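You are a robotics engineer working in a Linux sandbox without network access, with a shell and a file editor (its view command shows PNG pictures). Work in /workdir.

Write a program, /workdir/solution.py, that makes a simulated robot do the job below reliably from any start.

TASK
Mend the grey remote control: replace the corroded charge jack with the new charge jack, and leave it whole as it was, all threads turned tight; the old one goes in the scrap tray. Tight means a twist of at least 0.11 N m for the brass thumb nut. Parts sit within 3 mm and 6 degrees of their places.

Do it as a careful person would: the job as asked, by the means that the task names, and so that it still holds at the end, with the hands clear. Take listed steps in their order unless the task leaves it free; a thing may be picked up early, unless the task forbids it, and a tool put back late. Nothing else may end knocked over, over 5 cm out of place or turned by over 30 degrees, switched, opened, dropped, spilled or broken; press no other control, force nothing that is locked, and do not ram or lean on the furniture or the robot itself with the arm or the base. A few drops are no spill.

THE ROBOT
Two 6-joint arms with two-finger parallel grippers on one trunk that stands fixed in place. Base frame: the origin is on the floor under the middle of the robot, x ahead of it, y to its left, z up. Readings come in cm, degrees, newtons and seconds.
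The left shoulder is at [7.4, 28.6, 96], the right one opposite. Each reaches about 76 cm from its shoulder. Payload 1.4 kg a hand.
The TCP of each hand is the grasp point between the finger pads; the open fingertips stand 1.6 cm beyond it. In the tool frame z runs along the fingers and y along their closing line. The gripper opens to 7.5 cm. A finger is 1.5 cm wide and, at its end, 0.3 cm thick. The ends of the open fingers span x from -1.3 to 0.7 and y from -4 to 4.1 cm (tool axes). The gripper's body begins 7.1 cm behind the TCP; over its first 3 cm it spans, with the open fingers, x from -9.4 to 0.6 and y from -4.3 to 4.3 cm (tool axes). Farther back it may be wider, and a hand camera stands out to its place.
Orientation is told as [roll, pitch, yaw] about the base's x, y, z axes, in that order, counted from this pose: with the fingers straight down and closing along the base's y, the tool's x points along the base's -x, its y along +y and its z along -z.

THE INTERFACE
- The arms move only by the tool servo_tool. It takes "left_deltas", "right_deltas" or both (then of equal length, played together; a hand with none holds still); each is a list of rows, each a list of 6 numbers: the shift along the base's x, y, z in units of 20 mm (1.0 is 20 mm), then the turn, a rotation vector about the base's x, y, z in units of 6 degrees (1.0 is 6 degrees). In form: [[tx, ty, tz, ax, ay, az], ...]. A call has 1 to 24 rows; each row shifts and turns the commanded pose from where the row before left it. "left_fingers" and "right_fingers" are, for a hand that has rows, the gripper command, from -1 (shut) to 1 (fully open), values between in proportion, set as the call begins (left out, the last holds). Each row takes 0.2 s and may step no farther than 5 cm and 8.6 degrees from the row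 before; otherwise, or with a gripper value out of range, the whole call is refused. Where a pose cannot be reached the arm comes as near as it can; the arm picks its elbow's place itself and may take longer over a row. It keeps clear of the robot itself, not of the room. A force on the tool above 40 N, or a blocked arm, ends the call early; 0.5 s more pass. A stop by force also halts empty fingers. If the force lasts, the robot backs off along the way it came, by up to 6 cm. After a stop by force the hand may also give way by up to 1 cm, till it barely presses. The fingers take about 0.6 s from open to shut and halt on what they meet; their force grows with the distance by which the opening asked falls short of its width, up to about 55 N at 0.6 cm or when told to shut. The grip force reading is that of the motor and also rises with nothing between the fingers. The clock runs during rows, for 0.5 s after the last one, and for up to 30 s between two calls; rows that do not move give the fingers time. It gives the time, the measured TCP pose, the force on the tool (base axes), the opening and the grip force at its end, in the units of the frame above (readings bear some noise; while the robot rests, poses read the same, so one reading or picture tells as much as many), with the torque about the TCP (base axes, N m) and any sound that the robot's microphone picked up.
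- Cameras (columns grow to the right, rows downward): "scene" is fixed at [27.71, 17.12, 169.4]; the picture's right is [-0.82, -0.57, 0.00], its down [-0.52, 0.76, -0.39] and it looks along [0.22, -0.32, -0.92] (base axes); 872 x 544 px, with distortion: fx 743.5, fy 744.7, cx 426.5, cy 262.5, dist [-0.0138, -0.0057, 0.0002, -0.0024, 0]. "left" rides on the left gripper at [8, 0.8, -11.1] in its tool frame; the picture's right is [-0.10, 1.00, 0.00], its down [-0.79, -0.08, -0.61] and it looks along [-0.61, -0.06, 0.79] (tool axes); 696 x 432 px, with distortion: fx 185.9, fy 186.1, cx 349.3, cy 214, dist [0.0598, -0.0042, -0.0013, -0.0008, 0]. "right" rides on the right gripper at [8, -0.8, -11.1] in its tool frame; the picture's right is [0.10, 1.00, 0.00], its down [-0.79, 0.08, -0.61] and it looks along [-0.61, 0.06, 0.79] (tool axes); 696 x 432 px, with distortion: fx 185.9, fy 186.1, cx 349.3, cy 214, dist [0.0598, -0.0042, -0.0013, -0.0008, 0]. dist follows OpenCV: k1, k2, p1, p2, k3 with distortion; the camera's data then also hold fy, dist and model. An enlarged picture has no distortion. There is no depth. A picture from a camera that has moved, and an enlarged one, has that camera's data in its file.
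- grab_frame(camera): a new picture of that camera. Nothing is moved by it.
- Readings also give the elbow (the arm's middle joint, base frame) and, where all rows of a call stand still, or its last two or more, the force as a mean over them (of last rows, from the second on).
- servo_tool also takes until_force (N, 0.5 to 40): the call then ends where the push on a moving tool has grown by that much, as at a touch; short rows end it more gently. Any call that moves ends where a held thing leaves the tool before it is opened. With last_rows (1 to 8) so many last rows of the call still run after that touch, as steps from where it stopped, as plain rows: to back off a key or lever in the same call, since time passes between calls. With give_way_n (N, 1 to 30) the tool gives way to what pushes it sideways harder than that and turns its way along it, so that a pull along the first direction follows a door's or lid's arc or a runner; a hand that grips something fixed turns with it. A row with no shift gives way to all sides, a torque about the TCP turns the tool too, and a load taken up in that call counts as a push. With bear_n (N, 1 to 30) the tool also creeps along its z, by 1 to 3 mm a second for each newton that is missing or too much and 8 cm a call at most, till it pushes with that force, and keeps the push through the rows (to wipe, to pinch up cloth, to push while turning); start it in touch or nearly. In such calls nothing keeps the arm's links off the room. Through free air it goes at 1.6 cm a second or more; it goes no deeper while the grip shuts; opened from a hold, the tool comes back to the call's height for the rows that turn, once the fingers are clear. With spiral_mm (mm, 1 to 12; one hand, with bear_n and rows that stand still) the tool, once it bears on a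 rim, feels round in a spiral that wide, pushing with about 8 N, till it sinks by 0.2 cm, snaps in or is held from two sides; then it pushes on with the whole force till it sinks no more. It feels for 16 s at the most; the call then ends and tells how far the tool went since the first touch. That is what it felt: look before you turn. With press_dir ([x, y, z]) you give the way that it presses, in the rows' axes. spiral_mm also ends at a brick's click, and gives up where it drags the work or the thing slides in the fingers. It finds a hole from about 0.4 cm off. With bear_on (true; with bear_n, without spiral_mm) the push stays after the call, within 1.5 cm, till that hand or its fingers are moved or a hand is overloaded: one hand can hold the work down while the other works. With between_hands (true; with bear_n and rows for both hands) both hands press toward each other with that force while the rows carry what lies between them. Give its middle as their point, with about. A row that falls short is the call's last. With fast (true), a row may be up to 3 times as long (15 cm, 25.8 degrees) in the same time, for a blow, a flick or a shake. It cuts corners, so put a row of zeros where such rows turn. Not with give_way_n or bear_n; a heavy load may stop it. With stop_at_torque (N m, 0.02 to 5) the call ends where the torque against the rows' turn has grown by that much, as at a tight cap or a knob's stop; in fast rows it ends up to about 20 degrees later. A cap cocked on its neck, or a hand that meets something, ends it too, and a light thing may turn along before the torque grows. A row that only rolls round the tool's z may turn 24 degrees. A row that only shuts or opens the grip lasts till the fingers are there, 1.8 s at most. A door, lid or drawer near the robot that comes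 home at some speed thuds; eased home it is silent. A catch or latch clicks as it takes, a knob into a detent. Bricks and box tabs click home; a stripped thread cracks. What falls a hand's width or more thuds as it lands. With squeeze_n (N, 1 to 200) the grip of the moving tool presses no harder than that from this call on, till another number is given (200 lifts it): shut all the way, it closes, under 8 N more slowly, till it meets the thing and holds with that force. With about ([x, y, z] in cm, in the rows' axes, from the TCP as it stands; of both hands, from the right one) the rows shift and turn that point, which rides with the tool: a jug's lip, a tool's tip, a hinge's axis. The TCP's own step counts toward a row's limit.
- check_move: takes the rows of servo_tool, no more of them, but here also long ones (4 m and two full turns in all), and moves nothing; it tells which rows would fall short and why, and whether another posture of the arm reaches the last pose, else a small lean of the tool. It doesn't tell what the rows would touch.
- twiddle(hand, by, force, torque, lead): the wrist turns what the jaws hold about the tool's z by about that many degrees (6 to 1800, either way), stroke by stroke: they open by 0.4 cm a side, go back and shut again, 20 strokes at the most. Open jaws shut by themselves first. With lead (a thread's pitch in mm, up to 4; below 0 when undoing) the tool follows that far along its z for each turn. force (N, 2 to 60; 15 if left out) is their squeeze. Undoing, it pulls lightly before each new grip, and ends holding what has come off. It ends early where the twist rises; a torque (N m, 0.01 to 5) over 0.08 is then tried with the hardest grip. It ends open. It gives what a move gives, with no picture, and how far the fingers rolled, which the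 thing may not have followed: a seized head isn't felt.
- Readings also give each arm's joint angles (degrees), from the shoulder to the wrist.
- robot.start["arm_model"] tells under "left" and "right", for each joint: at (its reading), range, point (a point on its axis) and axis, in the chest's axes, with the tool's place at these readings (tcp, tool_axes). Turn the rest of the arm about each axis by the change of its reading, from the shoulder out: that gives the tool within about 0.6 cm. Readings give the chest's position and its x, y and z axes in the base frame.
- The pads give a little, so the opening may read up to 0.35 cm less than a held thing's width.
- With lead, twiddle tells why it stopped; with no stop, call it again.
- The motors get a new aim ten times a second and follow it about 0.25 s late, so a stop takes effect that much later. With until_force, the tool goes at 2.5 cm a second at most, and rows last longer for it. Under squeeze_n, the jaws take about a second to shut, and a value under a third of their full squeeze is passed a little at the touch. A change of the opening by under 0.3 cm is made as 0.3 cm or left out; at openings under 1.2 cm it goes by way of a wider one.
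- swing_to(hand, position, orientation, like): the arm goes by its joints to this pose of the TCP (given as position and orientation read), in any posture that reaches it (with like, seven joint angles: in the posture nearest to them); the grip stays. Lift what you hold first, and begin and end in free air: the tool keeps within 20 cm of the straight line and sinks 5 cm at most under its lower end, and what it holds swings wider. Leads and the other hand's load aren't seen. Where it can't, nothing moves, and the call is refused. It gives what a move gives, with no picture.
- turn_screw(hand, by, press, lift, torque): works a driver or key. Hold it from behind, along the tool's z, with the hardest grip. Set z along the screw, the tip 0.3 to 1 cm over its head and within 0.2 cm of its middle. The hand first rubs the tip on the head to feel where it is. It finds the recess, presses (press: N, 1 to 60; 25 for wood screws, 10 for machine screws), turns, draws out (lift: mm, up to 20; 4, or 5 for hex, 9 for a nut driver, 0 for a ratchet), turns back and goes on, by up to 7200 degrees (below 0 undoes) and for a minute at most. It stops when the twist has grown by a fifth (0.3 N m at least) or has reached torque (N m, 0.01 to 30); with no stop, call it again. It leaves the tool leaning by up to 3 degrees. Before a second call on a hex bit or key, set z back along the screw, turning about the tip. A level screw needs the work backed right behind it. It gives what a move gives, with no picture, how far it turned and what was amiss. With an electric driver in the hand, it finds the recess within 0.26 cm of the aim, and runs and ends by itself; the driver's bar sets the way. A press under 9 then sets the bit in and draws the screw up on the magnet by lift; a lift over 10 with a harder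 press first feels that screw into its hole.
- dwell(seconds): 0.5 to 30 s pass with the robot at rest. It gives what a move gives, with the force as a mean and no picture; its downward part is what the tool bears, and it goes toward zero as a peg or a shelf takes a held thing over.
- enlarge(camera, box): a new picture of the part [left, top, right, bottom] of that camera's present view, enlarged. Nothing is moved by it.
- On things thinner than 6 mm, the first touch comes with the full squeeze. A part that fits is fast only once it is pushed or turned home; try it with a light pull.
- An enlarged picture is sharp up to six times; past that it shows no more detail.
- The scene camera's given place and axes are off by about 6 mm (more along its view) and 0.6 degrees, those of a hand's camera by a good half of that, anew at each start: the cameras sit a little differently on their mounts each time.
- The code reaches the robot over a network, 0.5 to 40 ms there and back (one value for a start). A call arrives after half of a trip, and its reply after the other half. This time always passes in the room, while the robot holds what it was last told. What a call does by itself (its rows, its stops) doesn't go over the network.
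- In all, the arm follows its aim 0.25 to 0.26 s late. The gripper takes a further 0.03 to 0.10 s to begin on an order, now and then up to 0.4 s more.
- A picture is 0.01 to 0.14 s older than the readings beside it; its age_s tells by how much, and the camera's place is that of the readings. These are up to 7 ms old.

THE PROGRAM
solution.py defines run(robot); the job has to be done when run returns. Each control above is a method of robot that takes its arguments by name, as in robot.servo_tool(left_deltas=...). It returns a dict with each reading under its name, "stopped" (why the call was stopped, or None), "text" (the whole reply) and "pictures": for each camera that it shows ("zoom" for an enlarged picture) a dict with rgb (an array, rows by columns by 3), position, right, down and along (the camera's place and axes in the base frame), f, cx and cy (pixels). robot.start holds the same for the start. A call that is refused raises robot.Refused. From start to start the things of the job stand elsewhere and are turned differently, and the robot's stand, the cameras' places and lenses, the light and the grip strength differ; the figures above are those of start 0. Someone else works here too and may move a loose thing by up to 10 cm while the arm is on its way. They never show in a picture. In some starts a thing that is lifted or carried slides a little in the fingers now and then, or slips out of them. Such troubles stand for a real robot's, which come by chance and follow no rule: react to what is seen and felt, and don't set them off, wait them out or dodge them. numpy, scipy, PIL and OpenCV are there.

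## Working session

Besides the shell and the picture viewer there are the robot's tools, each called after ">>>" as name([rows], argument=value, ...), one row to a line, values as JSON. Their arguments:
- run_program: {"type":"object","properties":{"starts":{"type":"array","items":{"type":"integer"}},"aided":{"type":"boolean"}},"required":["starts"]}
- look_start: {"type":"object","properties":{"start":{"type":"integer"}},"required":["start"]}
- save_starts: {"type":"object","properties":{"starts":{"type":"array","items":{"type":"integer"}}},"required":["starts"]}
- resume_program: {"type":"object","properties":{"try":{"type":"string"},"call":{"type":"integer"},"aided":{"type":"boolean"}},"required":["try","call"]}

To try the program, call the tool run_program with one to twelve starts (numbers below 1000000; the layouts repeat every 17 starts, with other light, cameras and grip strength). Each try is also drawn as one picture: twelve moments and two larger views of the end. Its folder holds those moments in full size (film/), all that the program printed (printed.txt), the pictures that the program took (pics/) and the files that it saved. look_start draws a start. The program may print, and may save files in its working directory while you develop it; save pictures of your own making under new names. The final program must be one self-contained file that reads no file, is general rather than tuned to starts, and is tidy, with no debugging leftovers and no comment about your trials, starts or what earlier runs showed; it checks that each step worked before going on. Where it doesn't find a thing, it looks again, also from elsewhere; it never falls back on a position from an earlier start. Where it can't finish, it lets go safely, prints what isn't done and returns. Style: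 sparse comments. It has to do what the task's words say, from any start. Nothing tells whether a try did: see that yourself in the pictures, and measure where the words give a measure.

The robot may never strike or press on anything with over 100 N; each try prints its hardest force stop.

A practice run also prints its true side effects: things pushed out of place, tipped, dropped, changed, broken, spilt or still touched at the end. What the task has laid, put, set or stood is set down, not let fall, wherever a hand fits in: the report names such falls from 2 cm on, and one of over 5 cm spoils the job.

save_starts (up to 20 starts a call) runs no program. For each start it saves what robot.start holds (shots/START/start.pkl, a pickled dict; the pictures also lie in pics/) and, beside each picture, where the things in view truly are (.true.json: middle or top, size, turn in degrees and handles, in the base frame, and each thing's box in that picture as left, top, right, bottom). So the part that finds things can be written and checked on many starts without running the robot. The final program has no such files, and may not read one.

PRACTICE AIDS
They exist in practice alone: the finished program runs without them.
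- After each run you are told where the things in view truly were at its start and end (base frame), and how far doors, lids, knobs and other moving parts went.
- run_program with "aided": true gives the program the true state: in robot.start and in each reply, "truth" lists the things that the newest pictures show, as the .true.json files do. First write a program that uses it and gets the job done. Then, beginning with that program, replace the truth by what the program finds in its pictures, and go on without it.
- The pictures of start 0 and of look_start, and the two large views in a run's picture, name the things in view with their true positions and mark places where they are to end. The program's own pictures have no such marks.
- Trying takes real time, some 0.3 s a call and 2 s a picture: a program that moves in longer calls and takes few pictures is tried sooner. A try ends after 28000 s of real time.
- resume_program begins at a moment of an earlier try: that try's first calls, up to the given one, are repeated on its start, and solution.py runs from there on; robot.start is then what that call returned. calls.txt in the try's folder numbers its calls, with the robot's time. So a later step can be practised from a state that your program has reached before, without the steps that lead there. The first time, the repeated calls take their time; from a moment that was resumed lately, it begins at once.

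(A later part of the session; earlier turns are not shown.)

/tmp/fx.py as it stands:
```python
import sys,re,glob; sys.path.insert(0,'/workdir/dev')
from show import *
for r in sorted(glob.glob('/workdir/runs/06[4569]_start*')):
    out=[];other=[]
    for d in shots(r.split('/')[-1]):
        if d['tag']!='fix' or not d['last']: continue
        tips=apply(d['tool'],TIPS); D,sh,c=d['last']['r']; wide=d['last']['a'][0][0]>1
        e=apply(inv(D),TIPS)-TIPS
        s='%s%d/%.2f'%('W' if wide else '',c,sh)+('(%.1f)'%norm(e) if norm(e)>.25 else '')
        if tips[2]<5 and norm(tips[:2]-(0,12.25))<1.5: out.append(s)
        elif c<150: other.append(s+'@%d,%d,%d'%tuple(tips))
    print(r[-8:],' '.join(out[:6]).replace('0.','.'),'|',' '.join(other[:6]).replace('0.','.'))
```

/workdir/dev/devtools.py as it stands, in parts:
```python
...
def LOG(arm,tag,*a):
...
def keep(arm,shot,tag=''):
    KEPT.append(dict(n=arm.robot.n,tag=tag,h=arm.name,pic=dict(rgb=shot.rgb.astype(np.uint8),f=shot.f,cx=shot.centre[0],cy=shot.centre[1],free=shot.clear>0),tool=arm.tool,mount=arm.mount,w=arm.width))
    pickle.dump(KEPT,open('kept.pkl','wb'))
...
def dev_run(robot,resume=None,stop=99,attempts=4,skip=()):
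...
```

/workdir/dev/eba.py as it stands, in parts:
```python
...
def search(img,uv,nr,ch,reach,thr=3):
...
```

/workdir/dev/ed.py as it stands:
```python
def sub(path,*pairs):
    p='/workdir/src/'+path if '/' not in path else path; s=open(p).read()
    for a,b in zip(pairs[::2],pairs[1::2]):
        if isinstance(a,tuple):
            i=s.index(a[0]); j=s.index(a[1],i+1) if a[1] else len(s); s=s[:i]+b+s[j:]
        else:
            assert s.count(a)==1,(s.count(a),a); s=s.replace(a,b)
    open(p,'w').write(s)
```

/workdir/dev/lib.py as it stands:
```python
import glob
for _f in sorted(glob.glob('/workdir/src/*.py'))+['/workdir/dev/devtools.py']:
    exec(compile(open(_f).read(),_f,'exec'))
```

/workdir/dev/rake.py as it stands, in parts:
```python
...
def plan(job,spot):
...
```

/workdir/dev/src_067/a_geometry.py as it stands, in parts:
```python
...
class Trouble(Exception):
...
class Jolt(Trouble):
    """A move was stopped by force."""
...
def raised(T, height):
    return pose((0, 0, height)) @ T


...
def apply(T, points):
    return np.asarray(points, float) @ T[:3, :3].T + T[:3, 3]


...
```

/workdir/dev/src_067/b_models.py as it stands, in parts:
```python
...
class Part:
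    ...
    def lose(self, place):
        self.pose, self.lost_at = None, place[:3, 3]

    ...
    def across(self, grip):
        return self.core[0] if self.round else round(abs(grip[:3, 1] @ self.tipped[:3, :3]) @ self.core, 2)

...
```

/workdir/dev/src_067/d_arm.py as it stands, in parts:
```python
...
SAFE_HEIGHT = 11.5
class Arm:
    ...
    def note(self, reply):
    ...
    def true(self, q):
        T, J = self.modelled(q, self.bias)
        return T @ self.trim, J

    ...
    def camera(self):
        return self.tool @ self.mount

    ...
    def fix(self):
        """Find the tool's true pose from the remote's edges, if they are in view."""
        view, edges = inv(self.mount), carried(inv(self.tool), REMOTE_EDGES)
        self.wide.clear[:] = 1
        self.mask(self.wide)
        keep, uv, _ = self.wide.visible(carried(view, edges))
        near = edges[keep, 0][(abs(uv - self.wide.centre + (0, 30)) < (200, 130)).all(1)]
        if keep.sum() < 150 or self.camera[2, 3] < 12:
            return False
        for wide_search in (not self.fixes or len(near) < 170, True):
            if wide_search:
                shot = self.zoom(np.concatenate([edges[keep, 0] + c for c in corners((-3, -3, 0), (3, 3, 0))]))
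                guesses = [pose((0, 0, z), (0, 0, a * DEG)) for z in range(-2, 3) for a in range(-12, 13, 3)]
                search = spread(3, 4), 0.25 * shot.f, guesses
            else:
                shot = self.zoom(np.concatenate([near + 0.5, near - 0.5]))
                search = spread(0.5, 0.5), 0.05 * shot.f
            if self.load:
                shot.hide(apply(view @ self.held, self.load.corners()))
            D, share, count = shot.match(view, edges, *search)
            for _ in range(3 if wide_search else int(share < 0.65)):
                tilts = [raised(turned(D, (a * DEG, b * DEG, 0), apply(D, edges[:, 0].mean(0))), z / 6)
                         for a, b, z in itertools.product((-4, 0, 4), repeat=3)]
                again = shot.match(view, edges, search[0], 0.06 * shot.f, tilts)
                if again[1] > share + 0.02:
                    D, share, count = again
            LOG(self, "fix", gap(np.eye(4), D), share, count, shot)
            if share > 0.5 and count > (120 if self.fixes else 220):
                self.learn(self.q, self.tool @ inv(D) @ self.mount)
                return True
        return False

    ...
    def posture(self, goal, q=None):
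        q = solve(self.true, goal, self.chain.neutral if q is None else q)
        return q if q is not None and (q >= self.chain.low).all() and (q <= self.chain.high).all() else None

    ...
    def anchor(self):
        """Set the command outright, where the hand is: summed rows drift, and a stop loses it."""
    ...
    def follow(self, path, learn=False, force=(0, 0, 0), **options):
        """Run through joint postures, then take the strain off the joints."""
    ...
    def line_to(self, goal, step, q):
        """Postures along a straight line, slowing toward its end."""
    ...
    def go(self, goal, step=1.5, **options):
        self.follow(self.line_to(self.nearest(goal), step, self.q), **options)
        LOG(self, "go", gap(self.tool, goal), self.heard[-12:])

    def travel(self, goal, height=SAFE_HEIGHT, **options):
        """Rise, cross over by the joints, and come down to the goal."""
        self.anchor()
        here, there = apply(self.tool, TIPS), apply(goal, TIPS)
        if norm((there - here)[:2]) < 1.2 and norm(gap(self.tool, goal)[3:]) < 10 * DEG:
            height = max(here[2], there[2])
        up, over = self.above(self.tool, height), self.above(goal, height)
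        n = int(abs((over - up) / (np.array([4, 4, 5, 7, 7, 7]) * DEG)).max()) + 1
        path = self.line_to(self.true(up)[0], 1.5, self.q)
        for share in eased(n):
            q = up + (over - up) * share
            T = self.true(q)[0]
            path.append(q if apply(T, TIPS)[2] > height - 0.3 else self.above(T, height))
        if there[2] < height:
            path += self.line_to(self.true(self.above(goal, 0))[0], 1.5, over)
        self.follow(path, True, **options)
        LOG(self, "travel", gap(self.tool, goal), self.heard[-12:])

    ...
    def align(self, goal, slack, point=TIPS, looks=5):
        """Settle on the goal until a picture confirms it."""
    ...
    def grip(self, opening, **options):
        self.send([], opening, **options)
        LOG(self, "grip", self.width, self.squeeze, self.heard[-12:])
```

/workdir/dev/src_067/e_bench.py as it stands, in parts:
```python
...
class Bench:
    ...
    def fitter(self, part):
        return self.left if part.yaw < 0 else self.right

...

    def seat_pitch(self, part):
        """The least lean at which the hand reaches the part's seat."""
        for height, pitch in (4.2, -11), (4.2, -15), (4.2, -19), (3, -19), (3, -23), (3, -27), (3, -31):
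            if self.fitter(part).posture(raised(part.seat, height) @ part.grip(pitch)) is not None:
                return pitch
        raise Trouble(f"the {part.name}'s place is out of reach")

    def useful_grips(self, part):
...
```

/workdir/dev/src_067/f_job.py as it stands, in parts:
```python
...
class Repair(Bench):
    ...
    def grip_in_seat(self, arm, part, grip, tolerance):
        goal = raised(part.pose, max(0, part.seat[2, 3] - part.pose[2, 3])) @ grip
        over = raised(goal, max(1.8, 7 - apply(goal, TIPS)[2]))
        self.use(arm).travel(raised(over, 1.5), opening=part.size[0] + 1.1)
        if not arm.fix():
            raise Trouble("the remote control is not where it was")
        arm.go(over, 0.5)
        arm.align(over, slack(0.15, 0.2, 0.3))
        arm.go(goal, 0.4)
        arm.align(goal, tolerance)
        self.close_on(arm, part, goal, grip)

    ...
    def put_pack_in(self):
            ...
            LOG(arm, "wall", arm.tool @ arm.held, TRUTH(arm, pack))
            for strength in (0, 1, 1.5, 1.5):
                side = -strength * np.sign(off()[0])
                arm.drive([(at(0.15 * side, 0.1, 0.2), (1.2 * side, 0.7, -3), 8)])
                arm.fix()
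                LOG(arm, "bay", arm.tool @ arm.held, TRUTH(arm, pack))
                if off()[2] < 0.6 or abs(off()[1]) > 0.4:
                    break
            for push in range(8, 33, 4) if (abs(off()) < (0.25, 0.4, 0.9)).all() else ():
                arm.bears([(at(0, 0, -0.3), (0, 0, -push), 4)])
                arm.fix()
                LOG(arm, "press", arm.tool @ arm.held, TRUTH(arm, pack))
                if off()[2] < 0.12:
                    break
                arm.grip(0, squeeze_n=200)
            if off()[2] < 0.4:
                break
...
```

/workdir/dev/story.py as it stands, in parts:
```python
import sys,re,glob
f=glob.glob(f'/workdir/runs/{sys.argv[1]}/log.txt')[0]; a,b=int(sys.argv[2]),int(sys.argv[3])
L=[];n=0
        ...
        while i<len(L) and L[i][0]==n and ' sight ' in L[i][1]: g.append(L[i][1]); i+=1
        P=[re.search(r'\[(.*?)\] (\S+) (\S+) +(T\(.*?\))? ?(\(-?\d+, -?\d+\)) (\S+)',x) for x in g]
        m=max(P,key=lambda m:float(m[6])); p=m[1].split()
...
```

```bash
cd /workdir && cat > /tmp/e.py <<'E'
import sys; sys.path.insert(0,'/workdir/dev')
from ed import sub
sub('d_arm.py',
'''        if keep.sum() < 150 or self.camera[2, 3] < 12:
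            return False
        for wide_search in (not self.fixes or len(near) < 170, True):
''','''        tracking = self.fixes and len(near) > 100 and norm((self.fixes[-1][1] - self.camera)[:3, 3]) < 5
        if keep.sum() < 150 and not tracking or self.camera[2, 3] < 12:
            return False
        for wide_search in (False, True) if tracking or self.fixes and len(near) > 170 else (True, True):
''',
'''            if share > 0.5 and count > (120 if self.fixes else 220):
''','''            needed = (150 if wide_search else 85) if tracking else 120 if self.fixes else 220
            if share > 0.5 and count > needed:
''',
'''    def travel(self, goal, height=SAFE_HEIGHT, **options):
        """Rise, cross over by the joints, and come down to the goal."""
''','''    def travel(self, goal, height=SAFE_HEIGHT, opening=None):
        """Rise, cross over by the joints, and come down to the goal."""
''',
'''        path = self.line_to(self.true(up)[0], 1.5, self.q)
''','''        path = self.line_to(self.true(up)[0], 1.5, self.q)
        if opening is not None and here[2] < 8.5:  # the fingers only open once they are clear
            self.follow(path)
            path = []
''',
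'''        self.follow(path, True, **options)
        LOG(self, "travel"''','''        self.follow(path, True, opening=opening)
        LOG(self, "travel"''')
sub('e_bench.py',
('    def seat_pitch','        raise Trouble(f"the {part.name}\'s place'),'''    def seat_pitch(self, part):
        """The least lean at which the hand reaches the part's seat with a bent elbow: a stretched arm jerks."""
        for elbow, pitch in itertools.product((50, 40, 30), [-11] if part is self.nut else range(-11, -32, -4)):
            q = self.fitter(part).posture(raised(part.seat, 2) @ part.grip(pitch))
            if q is not None and q[2] > elbow * DEG:
                return pitch
''')
sub('f_job.py',
'''        arm.align(goal, tolerance)
        self.close_on''','''        if not arm.align(goal, tolerance) and not arm.align(goal, 2 * tolerance, looks=2):
            arm.go(over, 0.5)
            raise Trouble(f"the fingers do not get round the {part.name}")
        self.close_on''')
E
python /tmp/e.py; cat > solution.py <<'E'
import sys; sys.path.insert(0,'/workdir/dev')
from lib import *
def run(robot): dev_run(robot,attempts=4,stop=6)
E
```

```text
(no output)
```

>>> run_program(starts=[415,432,413,408,416,412], aided=true)

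```text
start 415: the program ran to its end; ended at 585 s after 376 calls; force stops 0; side effects: none; picture: runs/070_start415/film.png
truly, at the start (base frame, cm): yellow battery pack middle [41.9, -12.1, 81.5], turned -90.0 degrees; red pack clamp middle [41.9, -18.3, 82.4], turned -90.0 degrees; new charge jack middle [44.1, -1.1, 75.9], turned 178.0 degrees; brass thumb nut middle [41.9, -20.4, 83.2], turned -90.0 degrees; scrap tray top [52.0, 3.3, 75.6], turned -90.0 degrees; grey remote control middle [47.9, -16.2, 79.4], turned -90.0 degrees; repair board middle [47.5, -18.2, 76.2], turned -90.0 degrees; scrap tray middle [52.0, 3.3, 76.1], turned -90.0 degrees
truly, at the end (base frame, cm): yellow battery pack middle [41.8, -11.9, 81.5], turned -90.0 degrees; red pack clamp middle [38.0, -37.4, 76.1], turned -91.0 degrees; new charge jack middle [41.8, -7.9, 79.2], turned -90.0 degrees; brass thumb nut middle [47.9, -38.3, 75.9], turned -10.0 degrees; corroded charge jack middle [52.1, 2.4, 76.3], turned -90.0 degrees; scrap tray top [52.0, 3.3, 75.6], turned -90.0 degrees; grey remote control middle [47.8, -16.1, 79.4], turned -90.0 degrees; repair board middle [47.5, -18.2, 76.2], turned -90.0 degrees; scrap tray middle [52.0, 3.3, 76.1], turned -90.0 degrees; repair leaflet middle [75.4, -14.6, 87.3], turned -90.0 degrees; red tape gun middle [67.4, 20.9, 76.9], turned 2.0 degrees
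truly, parts that move: brown carton right bottom flap turns from 90 (shut) to 0 (open) degrees: -0 at the start, -0 to -0 on the way, -0 at the end; brown carton back bottom flap turns from 90 (shut) to 0 (open) degrees: 0 at the start, 0 to 0 on the way, 0 at the end; brown carton front bottom flap turns from 90 (shut) to 0 (open) degrees: 0 at the start, 0 to 0 on the way, 0 at the end; brown carton back wall turns from 90 (shut) to 0 (open) degrees: 178 at the start, 178 to 178 on the way, 178 at the end; brown carton right wall turns from 90 (shut) to 0 (open) degrees: 2 at the start, 2 to 2 on the way, 2 at the end; brown carton left bottom flap turns from 90 (shut) to 0 (open) degrees: 0 at the start, 0 to 0 on the way, 0 at the end; brown carton right top flap turns from 90 (shut) to 0 (open) degrees: -0 at the start, -0 to -0 on the way, -0 at the end
0@0 1@22 2@141 3@165 4@213 5@256 6@330 real 837s

start 432: the program ran to its end; ended at 572 s after 362 calls; force stops 0; side effects: none; picture: runs/070_start432/film.png
truly, at the start (base frame, cm): yellow battery pack middle [41.9, -12.1, 81.5], turned -90.0 degrees; red pack clamp middle [41.9, -18.3, 82.4], turned -90.0 degrees; new charge jack middle [44.1, -1.1, 75.9], turned 178.0 degrees; brass thumb nut middle [41.9, -20.4, 83.2], turned -90.0 degrees; scrap tray top [52.0, 3.3, 75.6], turned -90.0 degrees; grey remote control middle [47.9, -16.2, 79.4], turned -90.0 degrees; repair board middle [47.5, -18.2, 76.2], turned -90.0 degrees; scrap tray middle [52.0, 3.3, 76.1], turned -90.0 degrees
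truly, at the end (base frame, cm): yellow battery pack middle [41.8, -11.8, 81.5], turned -90.0 degrees; red pack clamp middle [38.1, -37.3, 76.1], turned -90.0 degrees; new charge jack middle [41.8, -7.9, 79.2], turned -90.0 degrees; brass thumb nut middle [48.0, -38.3, 75.9], turned -12.0 degrees; corroded charge jack middle [52.1, 2.9, 76.3], turned -90.0 degrees; scrap tray top [52.0, 3.3, 75.6], turned -90.0 degrees; grey remote control middle [47.8, -16.0, 79.4], turned -90.0 degrees; repair board middle [47.5, -18.2, 76.2], turned -90.0 degrees; scrap tray middle [52.0, 3.3, 76.1], turned -90.0 degrees; repair leaflet middle [75.4, -14.6, 87.3], turned -90.0 degrees; red tape gun middle [67.4, 20.9, 76.9], turned 2.0 degrees
truly, parts that move: brown carton right bottom flap turns from 90 (shut) to 0 (open) degrees: -0 at the start, -0 to -0 on the way, -0 at the end; brown carton back bottom flap turns from 90 (shut) to 0 (open) degrees: 0 at the start, 0 to 0 on the way, 0 at the end; brown carton front bottom flap turns from 90 (shut) to 0 (open) degrees: 0 at the start, 0 to 0 on the way, 0 at the end; brown carton left bottom flap turns from 90 (shut) to 0 (open) degrees: 0 at the start, 0 to 0 on the way, 0 at the end; brown carton back wall turns from 90 (shut) to 0 (open) degrees: 178 at the start, 178 to 178 on the way, 178 at the end; brown carton right wall turns from 90 (shut) to 0 (open) degrees: 2 at the start, 2 to 2 on the way, 2 at the end; brown carton right top flap turns from 90 (shut) to 0 (open) degrees: -0 at the start, -0 to -0 on the way, -0 at the end
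0@0 1@23 2@135 3@163 4@216 5@266 6@327 real 827s

start 413: the program ran to its end; ended at 603 s after 371 calls; force stops 0; side effects: none; picture: runs/070_start413/film.png
truly, at the start (base frame, cm): yellow battery pack middle [46.9, -7.1, 81.5], turned -90.0 degrees; red pack clamp middle [46.9, -13.3, 82.4], turned -90.0 degrees; new charge jack middle [41.2, -3.4, 75.9], turned -146.0 degrees; brass thumb nut middle [46.9, -15.4, 83.2], turned -90.0 degrees; scrap tray top [54.9, 10.0, 75.6], turned -103.0 degrees; grey remote control middle [52.9, -11.2, 79.4], turned -90.0 degrees; repair board middle [52.5, -13.2, 76.2], turned -90.0 degrees; scrap tray middle [54.9, 10.0, 76.1], turned -103.0 degrees
truly, at the end (base frame, cm): yellow battery pack middle [46.8, -6.8, 81.5], turned -90.0 degrees; red pack clamp middle [43.1, -32.3, 76.1], turned -90.0 degrees; new charge jack middle [46.8, -2.9, 79.2], turned -90.0 degrees; brass thumb nut middle [53.0, -33.4, 75.9], turned 48.0 degrees; corroded charge jack middle [54.9, 10.1, 76.3], turned -90.0 degrees; scrap tray top [54.9, 10.0, 75.6], turned -103.0 degrees; grey remote control middle [52.8, -11.0, 79.4], turned -90.0 degrees; repair board middle [52.5, -13.2, 76.2], turned -90.0 degrees; scrap tray middle [54.9, 10.0, 76.1], turned -103.0 degrees; repair leaflet middle [84.3, -11.3, 87.3], turned -79.0 degrees; red tape gun middle [72.4, 25.9, 76.9], turned 2.0 degrees
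truly, parts that move: brown carton right bottom flap turns from 90 (shut) to 0 (open) degrees: -0 at the start, -0 to -0 on the way, -0 at the end; brown carton back bottom flap turns from 90 (shut) to 0 (open) degrees: 0 at the start, 0 to 0 on the way, 0 at the end; brown carton right wall turns from 90 (shut) to 0 (open) degrees: 2 at the start, 2 to 2 on the way, 2 at the end; brown carton back wall turns from 90 (shut) to 0 (open) degrees: 178 at the start, 178 to 178 on the way, 178 at the end; brown carton right top flap turns from 90 (shut) to 0 (open) degrees: -0 at the start, -0 to -0 on the way, -0 at the end
0@0 1@24 2@150 3@175 4@221 5@266 6@332 real 878s

start 408: the program ran to its end; ended at 577 s after 373 calls; force stops 1, the hardest at 40 N; side effects: none; picture: runs/070_start408/film.png
truly, at the start (base frame, cm): yellow battery pack middle [46.9, -7.0, 81.5], turned -90.0 degrees; red pack clamp middle [46.9, -13.3, 82.4], turned -90.0 degrees; new charge jack middle [43.1, 4.7, 75.9], turned 171.0 degrees; brass thumb nut middle [46.9, -15.4, 83.2], turned -90.0 degrees; scrap tray top [53.6, 10.2, 75.6], turned 58.0 degrees; scrap tray middle [53.6, 10.2, 76.1], turned 58.0 degrees; grey remote control middle [52.9, -11.2, 79.4], turned -90.0 degrees; repair board middle [52.5, -13.2, 76.2], turned -90.0 degrees
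truly, at the end (base frame, cm): yellow battery pack middle [46.9, -6.8, 81.5], turned -90.0 degrees; red pack clamp middle [42.7, -32.1, 76.1], turned -90.0 degrees; new charge jack middle [46.8, -2.9, 79.2], turned -90.0 degrees; brass thumb nut middle [52.3, -33.0, 75.9], turned 51.0 degrees; corroded charge jack middle [54.0, 10.4, 76.3], turned -90.0 degrees; scrap tray top [53.6, 10.2, 75.6], turned 58.0 degrees; grey remote control middle [52.9, -11.0, 79.4], turned -90.0 degrees; repair board middle [52.5, -13.2, 76.2], turned -90.0 degrees; scrap tray middle [53.6, 10.2, 76.1], turned 58.0 degrees; repair leaflet middle [79.4, -8.0, 87.3], turned -88.0 degrees; red tape gun middle [72.3, 25.9, 76.9], turned 2.0 degrees
truly, parts that move: brown carton right bottom flap turns from 90 (shut) to 0 (open) degrees: -0 at the start, -0 to -0 on the way, -0 at the end; brown carton back bottom flap turns from 90 (shut) to 0 (open) degrees: 0 at the start, 0 to 0 on the way, 0 at the end; brown carton right wall turns from 90 (shut) to 0 (open) degrees: 2 at the start, 2 to 2 on the way, 2 at the end; brown carton back wall turns from 90 (shut) to 0 (open) degrees: 178 at the start, 178 to 178 on the way, 178 at the end; brown carton right top flap turns from 90 (shut) to 0 (open) degrees: -0 at the start, -0 to -0 on the way, -0 at the end
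0@0 1@26 2@142 3@171 4@220 5@267 6@336 real 826s

start 416: the program ran to its end; ended at 646 s after 426 calls; force stops 0; side effects: none; picture: runs/070_start416/film.png
truly, at the start (base frame, cm): yellow battery pack middle [46.9, -7.0, 81.5], turned -90.0 degrees; red pack clamp middle [46.9, -13.3, 82.4], turned -90.0 degrees; new charge jack middle [50.5, 2.2, 75.9], turned 49.0 degrees; brass thumb nut middle [46.9, -15.4, 83.2], turned -90.0 degrees; scrap tray top [57.0, 8.3, 75.6], turned -90.0 degrees; grey remote control middle [52.9, -11.2, 79.4], turned -90.0 degrees; repair board middle [52.5, -13.2, 76.2], turned -90.0 degrees; scrap tray middle [57.0, 8.3, 76.1], turned -90.0 degrees
truly, at the end (base frame, cm): yellow battery pack middle [46.9, -6.8, 81.5], turned -90.0 degrees; red pack clamp middle [42.6, -31.8, 76.1], turned -91.0 degrees; new charge jack middle [46.9, -2.9, 79.2], turned -90.0 degrees; brass thumb nut middle [52.7, -33.0, 75.9], turned -96.0 degrees; corroded charge jack middle [57.6, 7.1, 76.3], turned -74.0 degrees; scrap tray top [57.0, 8.3, 75.6], turned -90.0 degrees; grey remote control middle [52.9, -11.0, 79.4], turned -90.0 degrees; repair board middle [52.5, -13.2, 76.2], turned -90.0 degrees; scrap tray middle [57.0, 8.3, 76.1], turned -90.0 degrees; repair leaflet middle [82.9, -14.9, 87.3], turned -81.0 degrees; red tape gun middle [72.3, 25.9, 76.9], turned 2.0 degrees
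truly, parts that move: brown carton right bottom flap turns from 90 (shut) to 0 (open) degrees: -0 at the start, -0 to -0 on the way, -0 at the end; brown carton back bottom flap turns from 90 (shut) to 0 (open) degrees: 0 at the start, 0 to 0 on the way, 0 at the end; brown carton right wall turns from 90 (shut) to 0 (open) degrees: 2 at the start, 2 to 2 on the way, 2 at the end; brown carton back wall turns from 90 (shut) to 0 (open) degrees: 178 at the start, 178 to 178 on the way, 178 at the end; brown carton back top flap turns from 90 (shut) to 0 (open) degrees: 0 at the start, 0 to 0 on the way, 0 at the end
0@0 1@24 2@134 3@161 4@208 5@256 6@339 real 941s

start 412: the program ran to its end; ended at 544 s after 337 calls; force stops 0; side effects: none; picture: runs/070_start412/film.png
truly, at the start (base frame, cm): yellow battery pack middle [46.9, -7.0, 81.5], turned -90.0 degrees; red pack clamp middle [46.9, -13.3, 82.4], turned -90.0 degrees; new charge jack middle [43.5, 2.3, 75.9], turned 14.0 degrees; brass thumb nut middle [46.9, -15.4, 83.2], turned -90.0 degrees; scrap tray top [51.8, 10.2, 75.6], turned 36.0 degrees; scrap tray middle [51.8, 10.2, 76.1], turned 36.0 degrees; grey remote control middle [52.9, -11.2, 79.4], turned -90.0 degrees; repair board middle [52.5, -13.2, 76.2], turned -90.0 degrees
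truly, at the end (base frame, cm): yellow battery pack middle [46.8, -6.8, 81.5], turned -90.0 degrees; red pack clamp middle [42.9, -32.2, 76.1], turned -90.0 degrees; new charge jack middle [46.8, -2.9, 79.2], turned -90.0 degrees; brass thumb nut middle [52.5, -33.4, 75.9], turned 51.0 degrees; corroded charge jack middle [51.9, 9.4, 76.3], turned -89.0 degrees; scrap tray top [51.8, 10.3, 75.6], turned 36.0 degrees; grey remote control middle [52.8, -11.0, 79.4], turned -90.0 degrees; repair board middle [52.5, -13.1, 76.2], turned -90.0 degrees; scrap tray middle [51.8, 10.3, 76.1], turned 36.0 degrees; repair leaflet middle [83.5, -15.8, 87.3], turned -88.0 degrees; red tape gun middle [72.3, 25.9, 76.9], turned 2.0 degrees
truly, parts that move: brown carton right bottom flap turns from 90 (shut) to 0 (open) degrees: -0 at the start, -0 to -0 on the way, -0 at the end; brown carton back bottom flap turns from 90 (shut) to 0 (open) degrees: 0 at the start, 0 to 0 on the way, 0 at the end; brown carton front bottom flap turns from 90 (shut) to 0 (open) degrees: 0 at the start, 0 to 0 on the way, 0 at the end; brown carton right wall turns from 90 (shut) to 0 (open) degrees: 2 at the start, 2 to 2 on the way, 2 at the end; brown carton back wall turns from 90 (shut) to 0 (open) degrees: 178 at the start, 178 to 178 on the way, 178 at the end; brown carton right top flap turns from 90 (shut) to 0 (open) degrees: -0 at the start, -0 to -0 on the way, -0 at the end
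0@0 1@22 2@137 3@165 4@215 5@259 6@299 real 791s
```

```bash
cd /workdir && sed -i 's/06\[4569\]/070/' /tmp/fx.py && python /tmp/fx.py; cat > dev/seat.py <<'E'
# seat.py RUNGLOB : condensed jack / pack seating story
import sys,re,glob
for f in sorted(glob.glob(f'/workdir/runs/{sys.argv[1]}/log.txt')):
    out=[];step=0;nud={}
    for l in open(f):
        w=l.split()
        if w[0]=='=====': step=int(w[1]); continue
        if w[0]=='TROUBLE': out.append('['+l[8:40].strip()+']'); continue
        if w[2]=='nudge': nud[step]=nud.get(step,0)+1
        if w[2] in('hover','in','wall','bay','press'):
            p=re.search(r'\[(.*?)\]',l)[1].split(); out.append('%s(%s,%.2f)'%(w[2][0],p[0],float(p[2])-(3.3 if step==5 else 4.9)))
    print(f.split('/')[-2],nud,' '.join(out).replace('0.','.'))
E
python dev/seat.py "070_*"; awk '$1>=222 && $1<=262' runs/070_start413/log.txt | grep " l " | cut -c1-130 | head -24
```

```text
start408 161/.70 168/.71 203/.67 203/.66 183/.66 | 119/.61(.4)@-3,19,3 W126/.65(.4)@-3,19,3 W123/.72@-1,19,3
start412 164/.74 174/.75 204/.69 203/.69 184/.70 | 119/.66(.4)@-6,26,6 W122/.67(.5)@-6,26,6
start413 178/.73 207/.70 203/.69 208/.68 181/.68 | 
start415 152/.72 183/.70 195/.72 187/.69 163/.70 | 113/.57(.7)@-6,24,4 W112/.58(.6)@-6,24,4 W108/.61(.8)@-6,23,5 W108/.60(.3)@-6,23,5
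start416 131/.68 155/.72 129/.65 169/.67 182/.69 192/.71 | 73/.19(.8)@1,7,9
start432 164/.69 166/.72 162/.70 169/.71 202/.68 203/.68 | 114/.56@-7,24,5 W112/.57(.4)@-7,24,5
070_start408 {1: 8, 2: 4, 3: 4, 4: 3, 5: 5, 6: 1} h(.33,1.16) i(.07,.20) i(.07,.26) i(.03,.18) w(-.19,1.14) b(-.10,.80) b(.07,.37) p(.07,.03)
070_start412 {1: 9, 2: 4, 3: 5, 4: 2, 6: 2} h(.32,1.00) i(.09,.20) i(.09,.21) i(.03,.15) w(-.02,.91) b(.04,.24) p(.02,-.01)
070_start413 {1: 20, 2: 2, 3: 2, 4: 1, 5: 3, 6: 4} h(.30,.92) i(.20,.32) i(.21,.30) i(.07,.19) i(.02,.10) w(.12,.92) b(.06,.38) p(.04,.02)
070_start415 {1: 12, 2: 1, 3: 3, 4: 4, 5: 12, 6: 8} h(.44,1.20) i(.28,.32) i(.17,.29) i(.07,.13) i(-.00,.07) w(-.09,1.14) b(.04,.22) p(.04,.01)
070_start416 {1: 13, 2: 3, 3: 4, 4: 7, 5: 18, 6: 10} h(.27,.97) i(.36,.45) i(.29,.44) i(.06,.37) i(.01,.21) w(.01,.74) b(.34,.81) b(.30,.79) b(.25,.78) b(.23,.78) p(.25,.78) p(.30,.77) p(.31,.78) p(.31,.76) p(.33,.79) p(.31,.76) p(.31,.76) w(-.22,.89) b(.02,.18) p(.02,.01)
070_start432 {1: 5, 2: 4, 3: 7, 4: 9, 5: 1} h(.21,.81) i(.18,.39) i(.17,.37) i(.05,.27) i(.02,.14) w(.11,.91) b(.04,.31) p(.03,-.02)
222 l anchor [0.01 0.03 0.00 0.00 0.00 0.00] 
224 l travel [-0.06 0.23 -0.81 0.73 0.48 0.06] 
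225 l fix [-0.12 -0.14 -0.05 0.07 -0.11 0.29] 0.74 282
226 l go [0.07 0.02 0.19 0.01 -0.21 -0.15] 
227 l fix [0.02 0.02 0.02 0.00 0.00 -0.01] 0.71 248
228 l go [0.02 0.01 0.06 0.01 -0.11 -0.19] 
229 l fix [0.03 0.01 -0.04 -0.05 0.03 -0.14] 0.73 178
230 l grip 1.40 33.80 
240 l grip 1.40 56.50 
241 l drive [0.04 -0.01 0.04 -0.00 -0.09 0.04] [-0.70 0.82 4.00] [5.50 -2.90 -2.30] 1.40 
242 l drive [0.09 0.05 0.04 -0.00 -0.09 0.14] [-1.05 1.23 6.00] [4.50 -2.00 -3.00] 1.40 
243 l drive [0.06 0.01 0.09 -0.00 -0.09 0.04] [-1.41 1.64 8.00] [2.70 -1.70 -7.50] 1.40 
244 l drive [0.12 0.07 0.13 -0.00 -0.09 0.24] [-1.76 2.05 10.00] [5.30 -3.40 -8.60] 1.40 
245 l drive [0.15 0.12 0.16 -0.00 -0.09 0.24] [-2.11 2.46 12.00] [4.20 -1.90 -9.30] 1.40 
246 l drive [0.13 0.10 0.21 -0.00 -0.09 0.24] [-2.46 2.87 14.00] [5.50 -2.50 -9.50] 1.40 
247 l drive [0.19 0.17 0.31 -0.10 -0.18 0.38] [-2.81 3.28 16.00] [9.00 -5.30 -11.90] 1.40 
248 l drive [0.13 0.09 0.33 -0.00 -0.09 0.24] [-3.16 3.69 18.00] [4.90 -2.90 -12.60] 1.40 
249 l drive [1.20 -0.90 8.51 -5.20 -5.84 0.37] [-3.52 4.10 20.00] [-3.90 2.00 -1.60] 1.40 pop
253 l fix [0.13 0.11 -0.11 -0.08 -0.07 -0.19] 0.78 336
253 l choose 0.00 2.26 [7.99 25.31 2.62 0.00 -23.04 -90.00]
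256 l anchor [-0.06 -0.04 -0.02 -0.00 -0.09 -0.15] 
257 l travel [0.17 -0.00 0.14 -0.16 -0.45 0.02] pop
258 l sight scrap tray [8.03 25.34 -0.03 0.12 0.00 -12.89] 0.79 0.93 T(8.10 25.27 -0.00 y-13 t0) (0, 0) 46.00
259 l anchor [-0.01 -0.02 0.00 0.00 0.09 -0.04] 
```

```bash
cd /workdir && python dev/seat.py "0[3-7]*" | grep -o "start[0-9]* \|b([^)]*) p([^)]*,\.[4-9][0-9])\( p([^)]*)\)*" | grep -B1 "^b" | grep -v "^--" | paste - - | cut -c1-170; python dev/seat.py "0[3-7]*" | grep -o "b([^)]*,\.[6-9][0-9]) p([^)]*)" | sort | uniq -c | tr '\n' ';'
```

```text
Traceback (most recent call last):
  File "/workdir/dev/seat.py", line 9, in <module>
    if w[2]=='nudge': nud[step]=nud.get(step,0)+1
       ~^^^
IndexError: list index out of range
Traceback (most recent call last):
  File "/workdir/dev/seat.py", line 9, in <module>
    if w[2]=='nudge': nud[step]=nud.get(step,0)+1
       ~^^^
IndexError: list index out of range
```

```bash
cd /workdir && sed -i "s/        w=l.split()/        w=l.split()+['']*3/" dev/seat.py; python dev/seat.py "0[3-7]*" > /tmp/s.txt; wc -l /tmp/s.txt; grep -o "^[^ ]*\|b([^)]*,\.[5-9][0-9])\( p([^)]*)\)\+" /tmp/s.txt | grep -B1 "^b" | grep -v "^--" | cut -c1-150; echo; grep -c " w(.* w(" /tmp/s.txt;  grep -c " w(" /tmp/s.txt; grep -c " h(.* h(" /tmp/s.txt
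```

```text
40 /tmp/s.txt
041_start8
b(.05,.52) p(.03,-.02)
046_start25
b(-.05,.55) p(.01,.00)
048_start21
b(-.05,.58) p(-.01,.00)

3
18
3Traceback (most recent call last):
  File "/workdir/dev/seat.py", line 7, in <module>
    if w[0]=='=====': step=int(w[1]); continue
                           ~~~^^^^^^
ValueError: invalid literal for int() with base 10: 'drop'
```

```bash
cd /workdir && sed -i "s/step=int(w\[1\]); continue/step=int(w[1]) if w[1].isdigit() else step; continue/" dev/seat.py; python dev/seat.py "0[3-7]*" > /tmp/s.txt; wc -l /tmp/s.txt; grep -o "^[^ ]*\|b([^)]*,\.[6-9][0-9])\( p([^)]*)\)\+" /tmp/s.txt | grep -B1 "^b" | grep -v "^--" | cut -c1-150; echo; grep -c " w(.* w(" /tmp/s.txt;  grep -c " w(" /tmp/s.txt; grep "^0[5-7]" /tmp/s.txt | grep " h(.* h(\| w(.* w(" | sed 's/{.*}//; s/\[[^]]*\]//g' | cut -c1-420
```

```text
86 /tmp/s.txt
049_start5
b(-.03,.60) p(-.01,.01)
066_start306
b(-.05,.60) p(.01,-.02)
070_start416
b(.23,.78) p(.25,.78) p(.30,.77) p(.31,.78) p(.31,.76) p(.33,.79) p(.31,.76) p(.31,.76)

4
51
064_start37   h(.40,1.11) i(.17,.56) i(.17,.56) i(.10,.55) i(-.01,.41) i(.08,.55) i(.00,.37) i(.08,.53) i(.02,.38) i(.07,.55) h(.36,1.03) i(.08,.37) i(.10,.41) i(.03,.37) i(.08,.50) i(.02,.36) i(.08,.49) i(.04,.37) i(.08,.50) i(.03,.39) h(.41,1.09) i(.09,.37) i(.09,.40) i(.04,.37) i(.09,.46) i(.04,.36) i(.10,.45) i(.04,.37) i(.10,.45) i(.03,.36)  h(.38,1.06) i(.24,.31) i(.23,.29) i(.06,.27) i(.02,.07)  w(-.23,1.10) b
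070_start416  h(.27,.97) i(.36,.45) i(.29,.44) i(.06,.37) i(.01,.21) w(.01,.74) b(.34,.81) b(.30,.79) b(.25,.78) b(.23,.78) p(.25,.78) p(.30,.77) p(.31,.78) p(.31,.76) p(.33,.79) p(.31,.76) p(.31,.76) w(-.22,.89) b(.02,.18) p(.02,.01)
```

```bash
cd /workdir && cat > /tmp/e.py <<'E'
import sys; sys.path.insert(0,'/workdir/dev')
from ed import sub
sub('f_job.py','(abs(off()) < (0.25, 0.4, 0.9)).all()','(abs(off()) < (0.18, 0.4, 0.9)).all()')
E
python /tmp/e.py; cat > dev/fuzz.py <<'E'
import sys; sys.path.insert(0,'/workdir/dev')
from lib import *
import lib, random
def run(robot):
    rnd=random.Random(str(robot.start['left_position'])+str(robot.start['left_ft_force'])+'a'); plan={}
    send,close_on,steps=Arm.send,Repair.close_on,Repair.steps
    def my_send(self,commands,*a,**k):
        send(self,commands,*a,**k)
        t=apply(self.tool,TIPS)
        if commands and t[2]<9.5 and abs(t[0])<2 and -2<t[1]<14 and 'stop' in plan:
            plan['stop']-=1
            if plan['stop']<0:
                del plan['stop']; LOG(self,'INJECT',t)
                for arm in (self,self.other): arm.note(self.reply); arm.command=arm.read; arm.anchor()
                raise Jolt('injected')
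    def my_close(self,arm,part,goal,grip,squeeze=35):
        if 'miss' in plan:
            plan['miss']-=1
            if plan['miss']<0:
                del plan['miss']; LOG(arm,'INJECT miss'); arm.grip(0,squeeze_n=squeeze); arm.grip(part.across(grip)+1.2); part.lose(part.pose); raise Trouble('miss')
        close_on(self,arm,part,goal,grip,squeeze)
    def my_steps(self):
        def wrap(i,f):
            first=[1]
            def g():
                if first:
                    first.pop(); plan.clear()
                    if 0<i<9:
                        if i in(1,2,3,4,8) and rnd.random()<.5: plan['miss']=rnd.randrange(10) if i in(1,8) else 0
                        else: plan['stop']=rnd.randrange({1:30,2:6,3:12,4:13,5:14,6:12,7:10,8:45}[i])
                f()
            return g
        return [(t,wrap(i,f)) for i,(t,f) in enumerate(steps(self))]
    Arm.send,Repair.close_on,Repair.steps=my_send,my_close,my_steps
    dev_run(robot,attempts=5)
E
cp dev/fuzz.py solution.py
```

```text
(no output)
```

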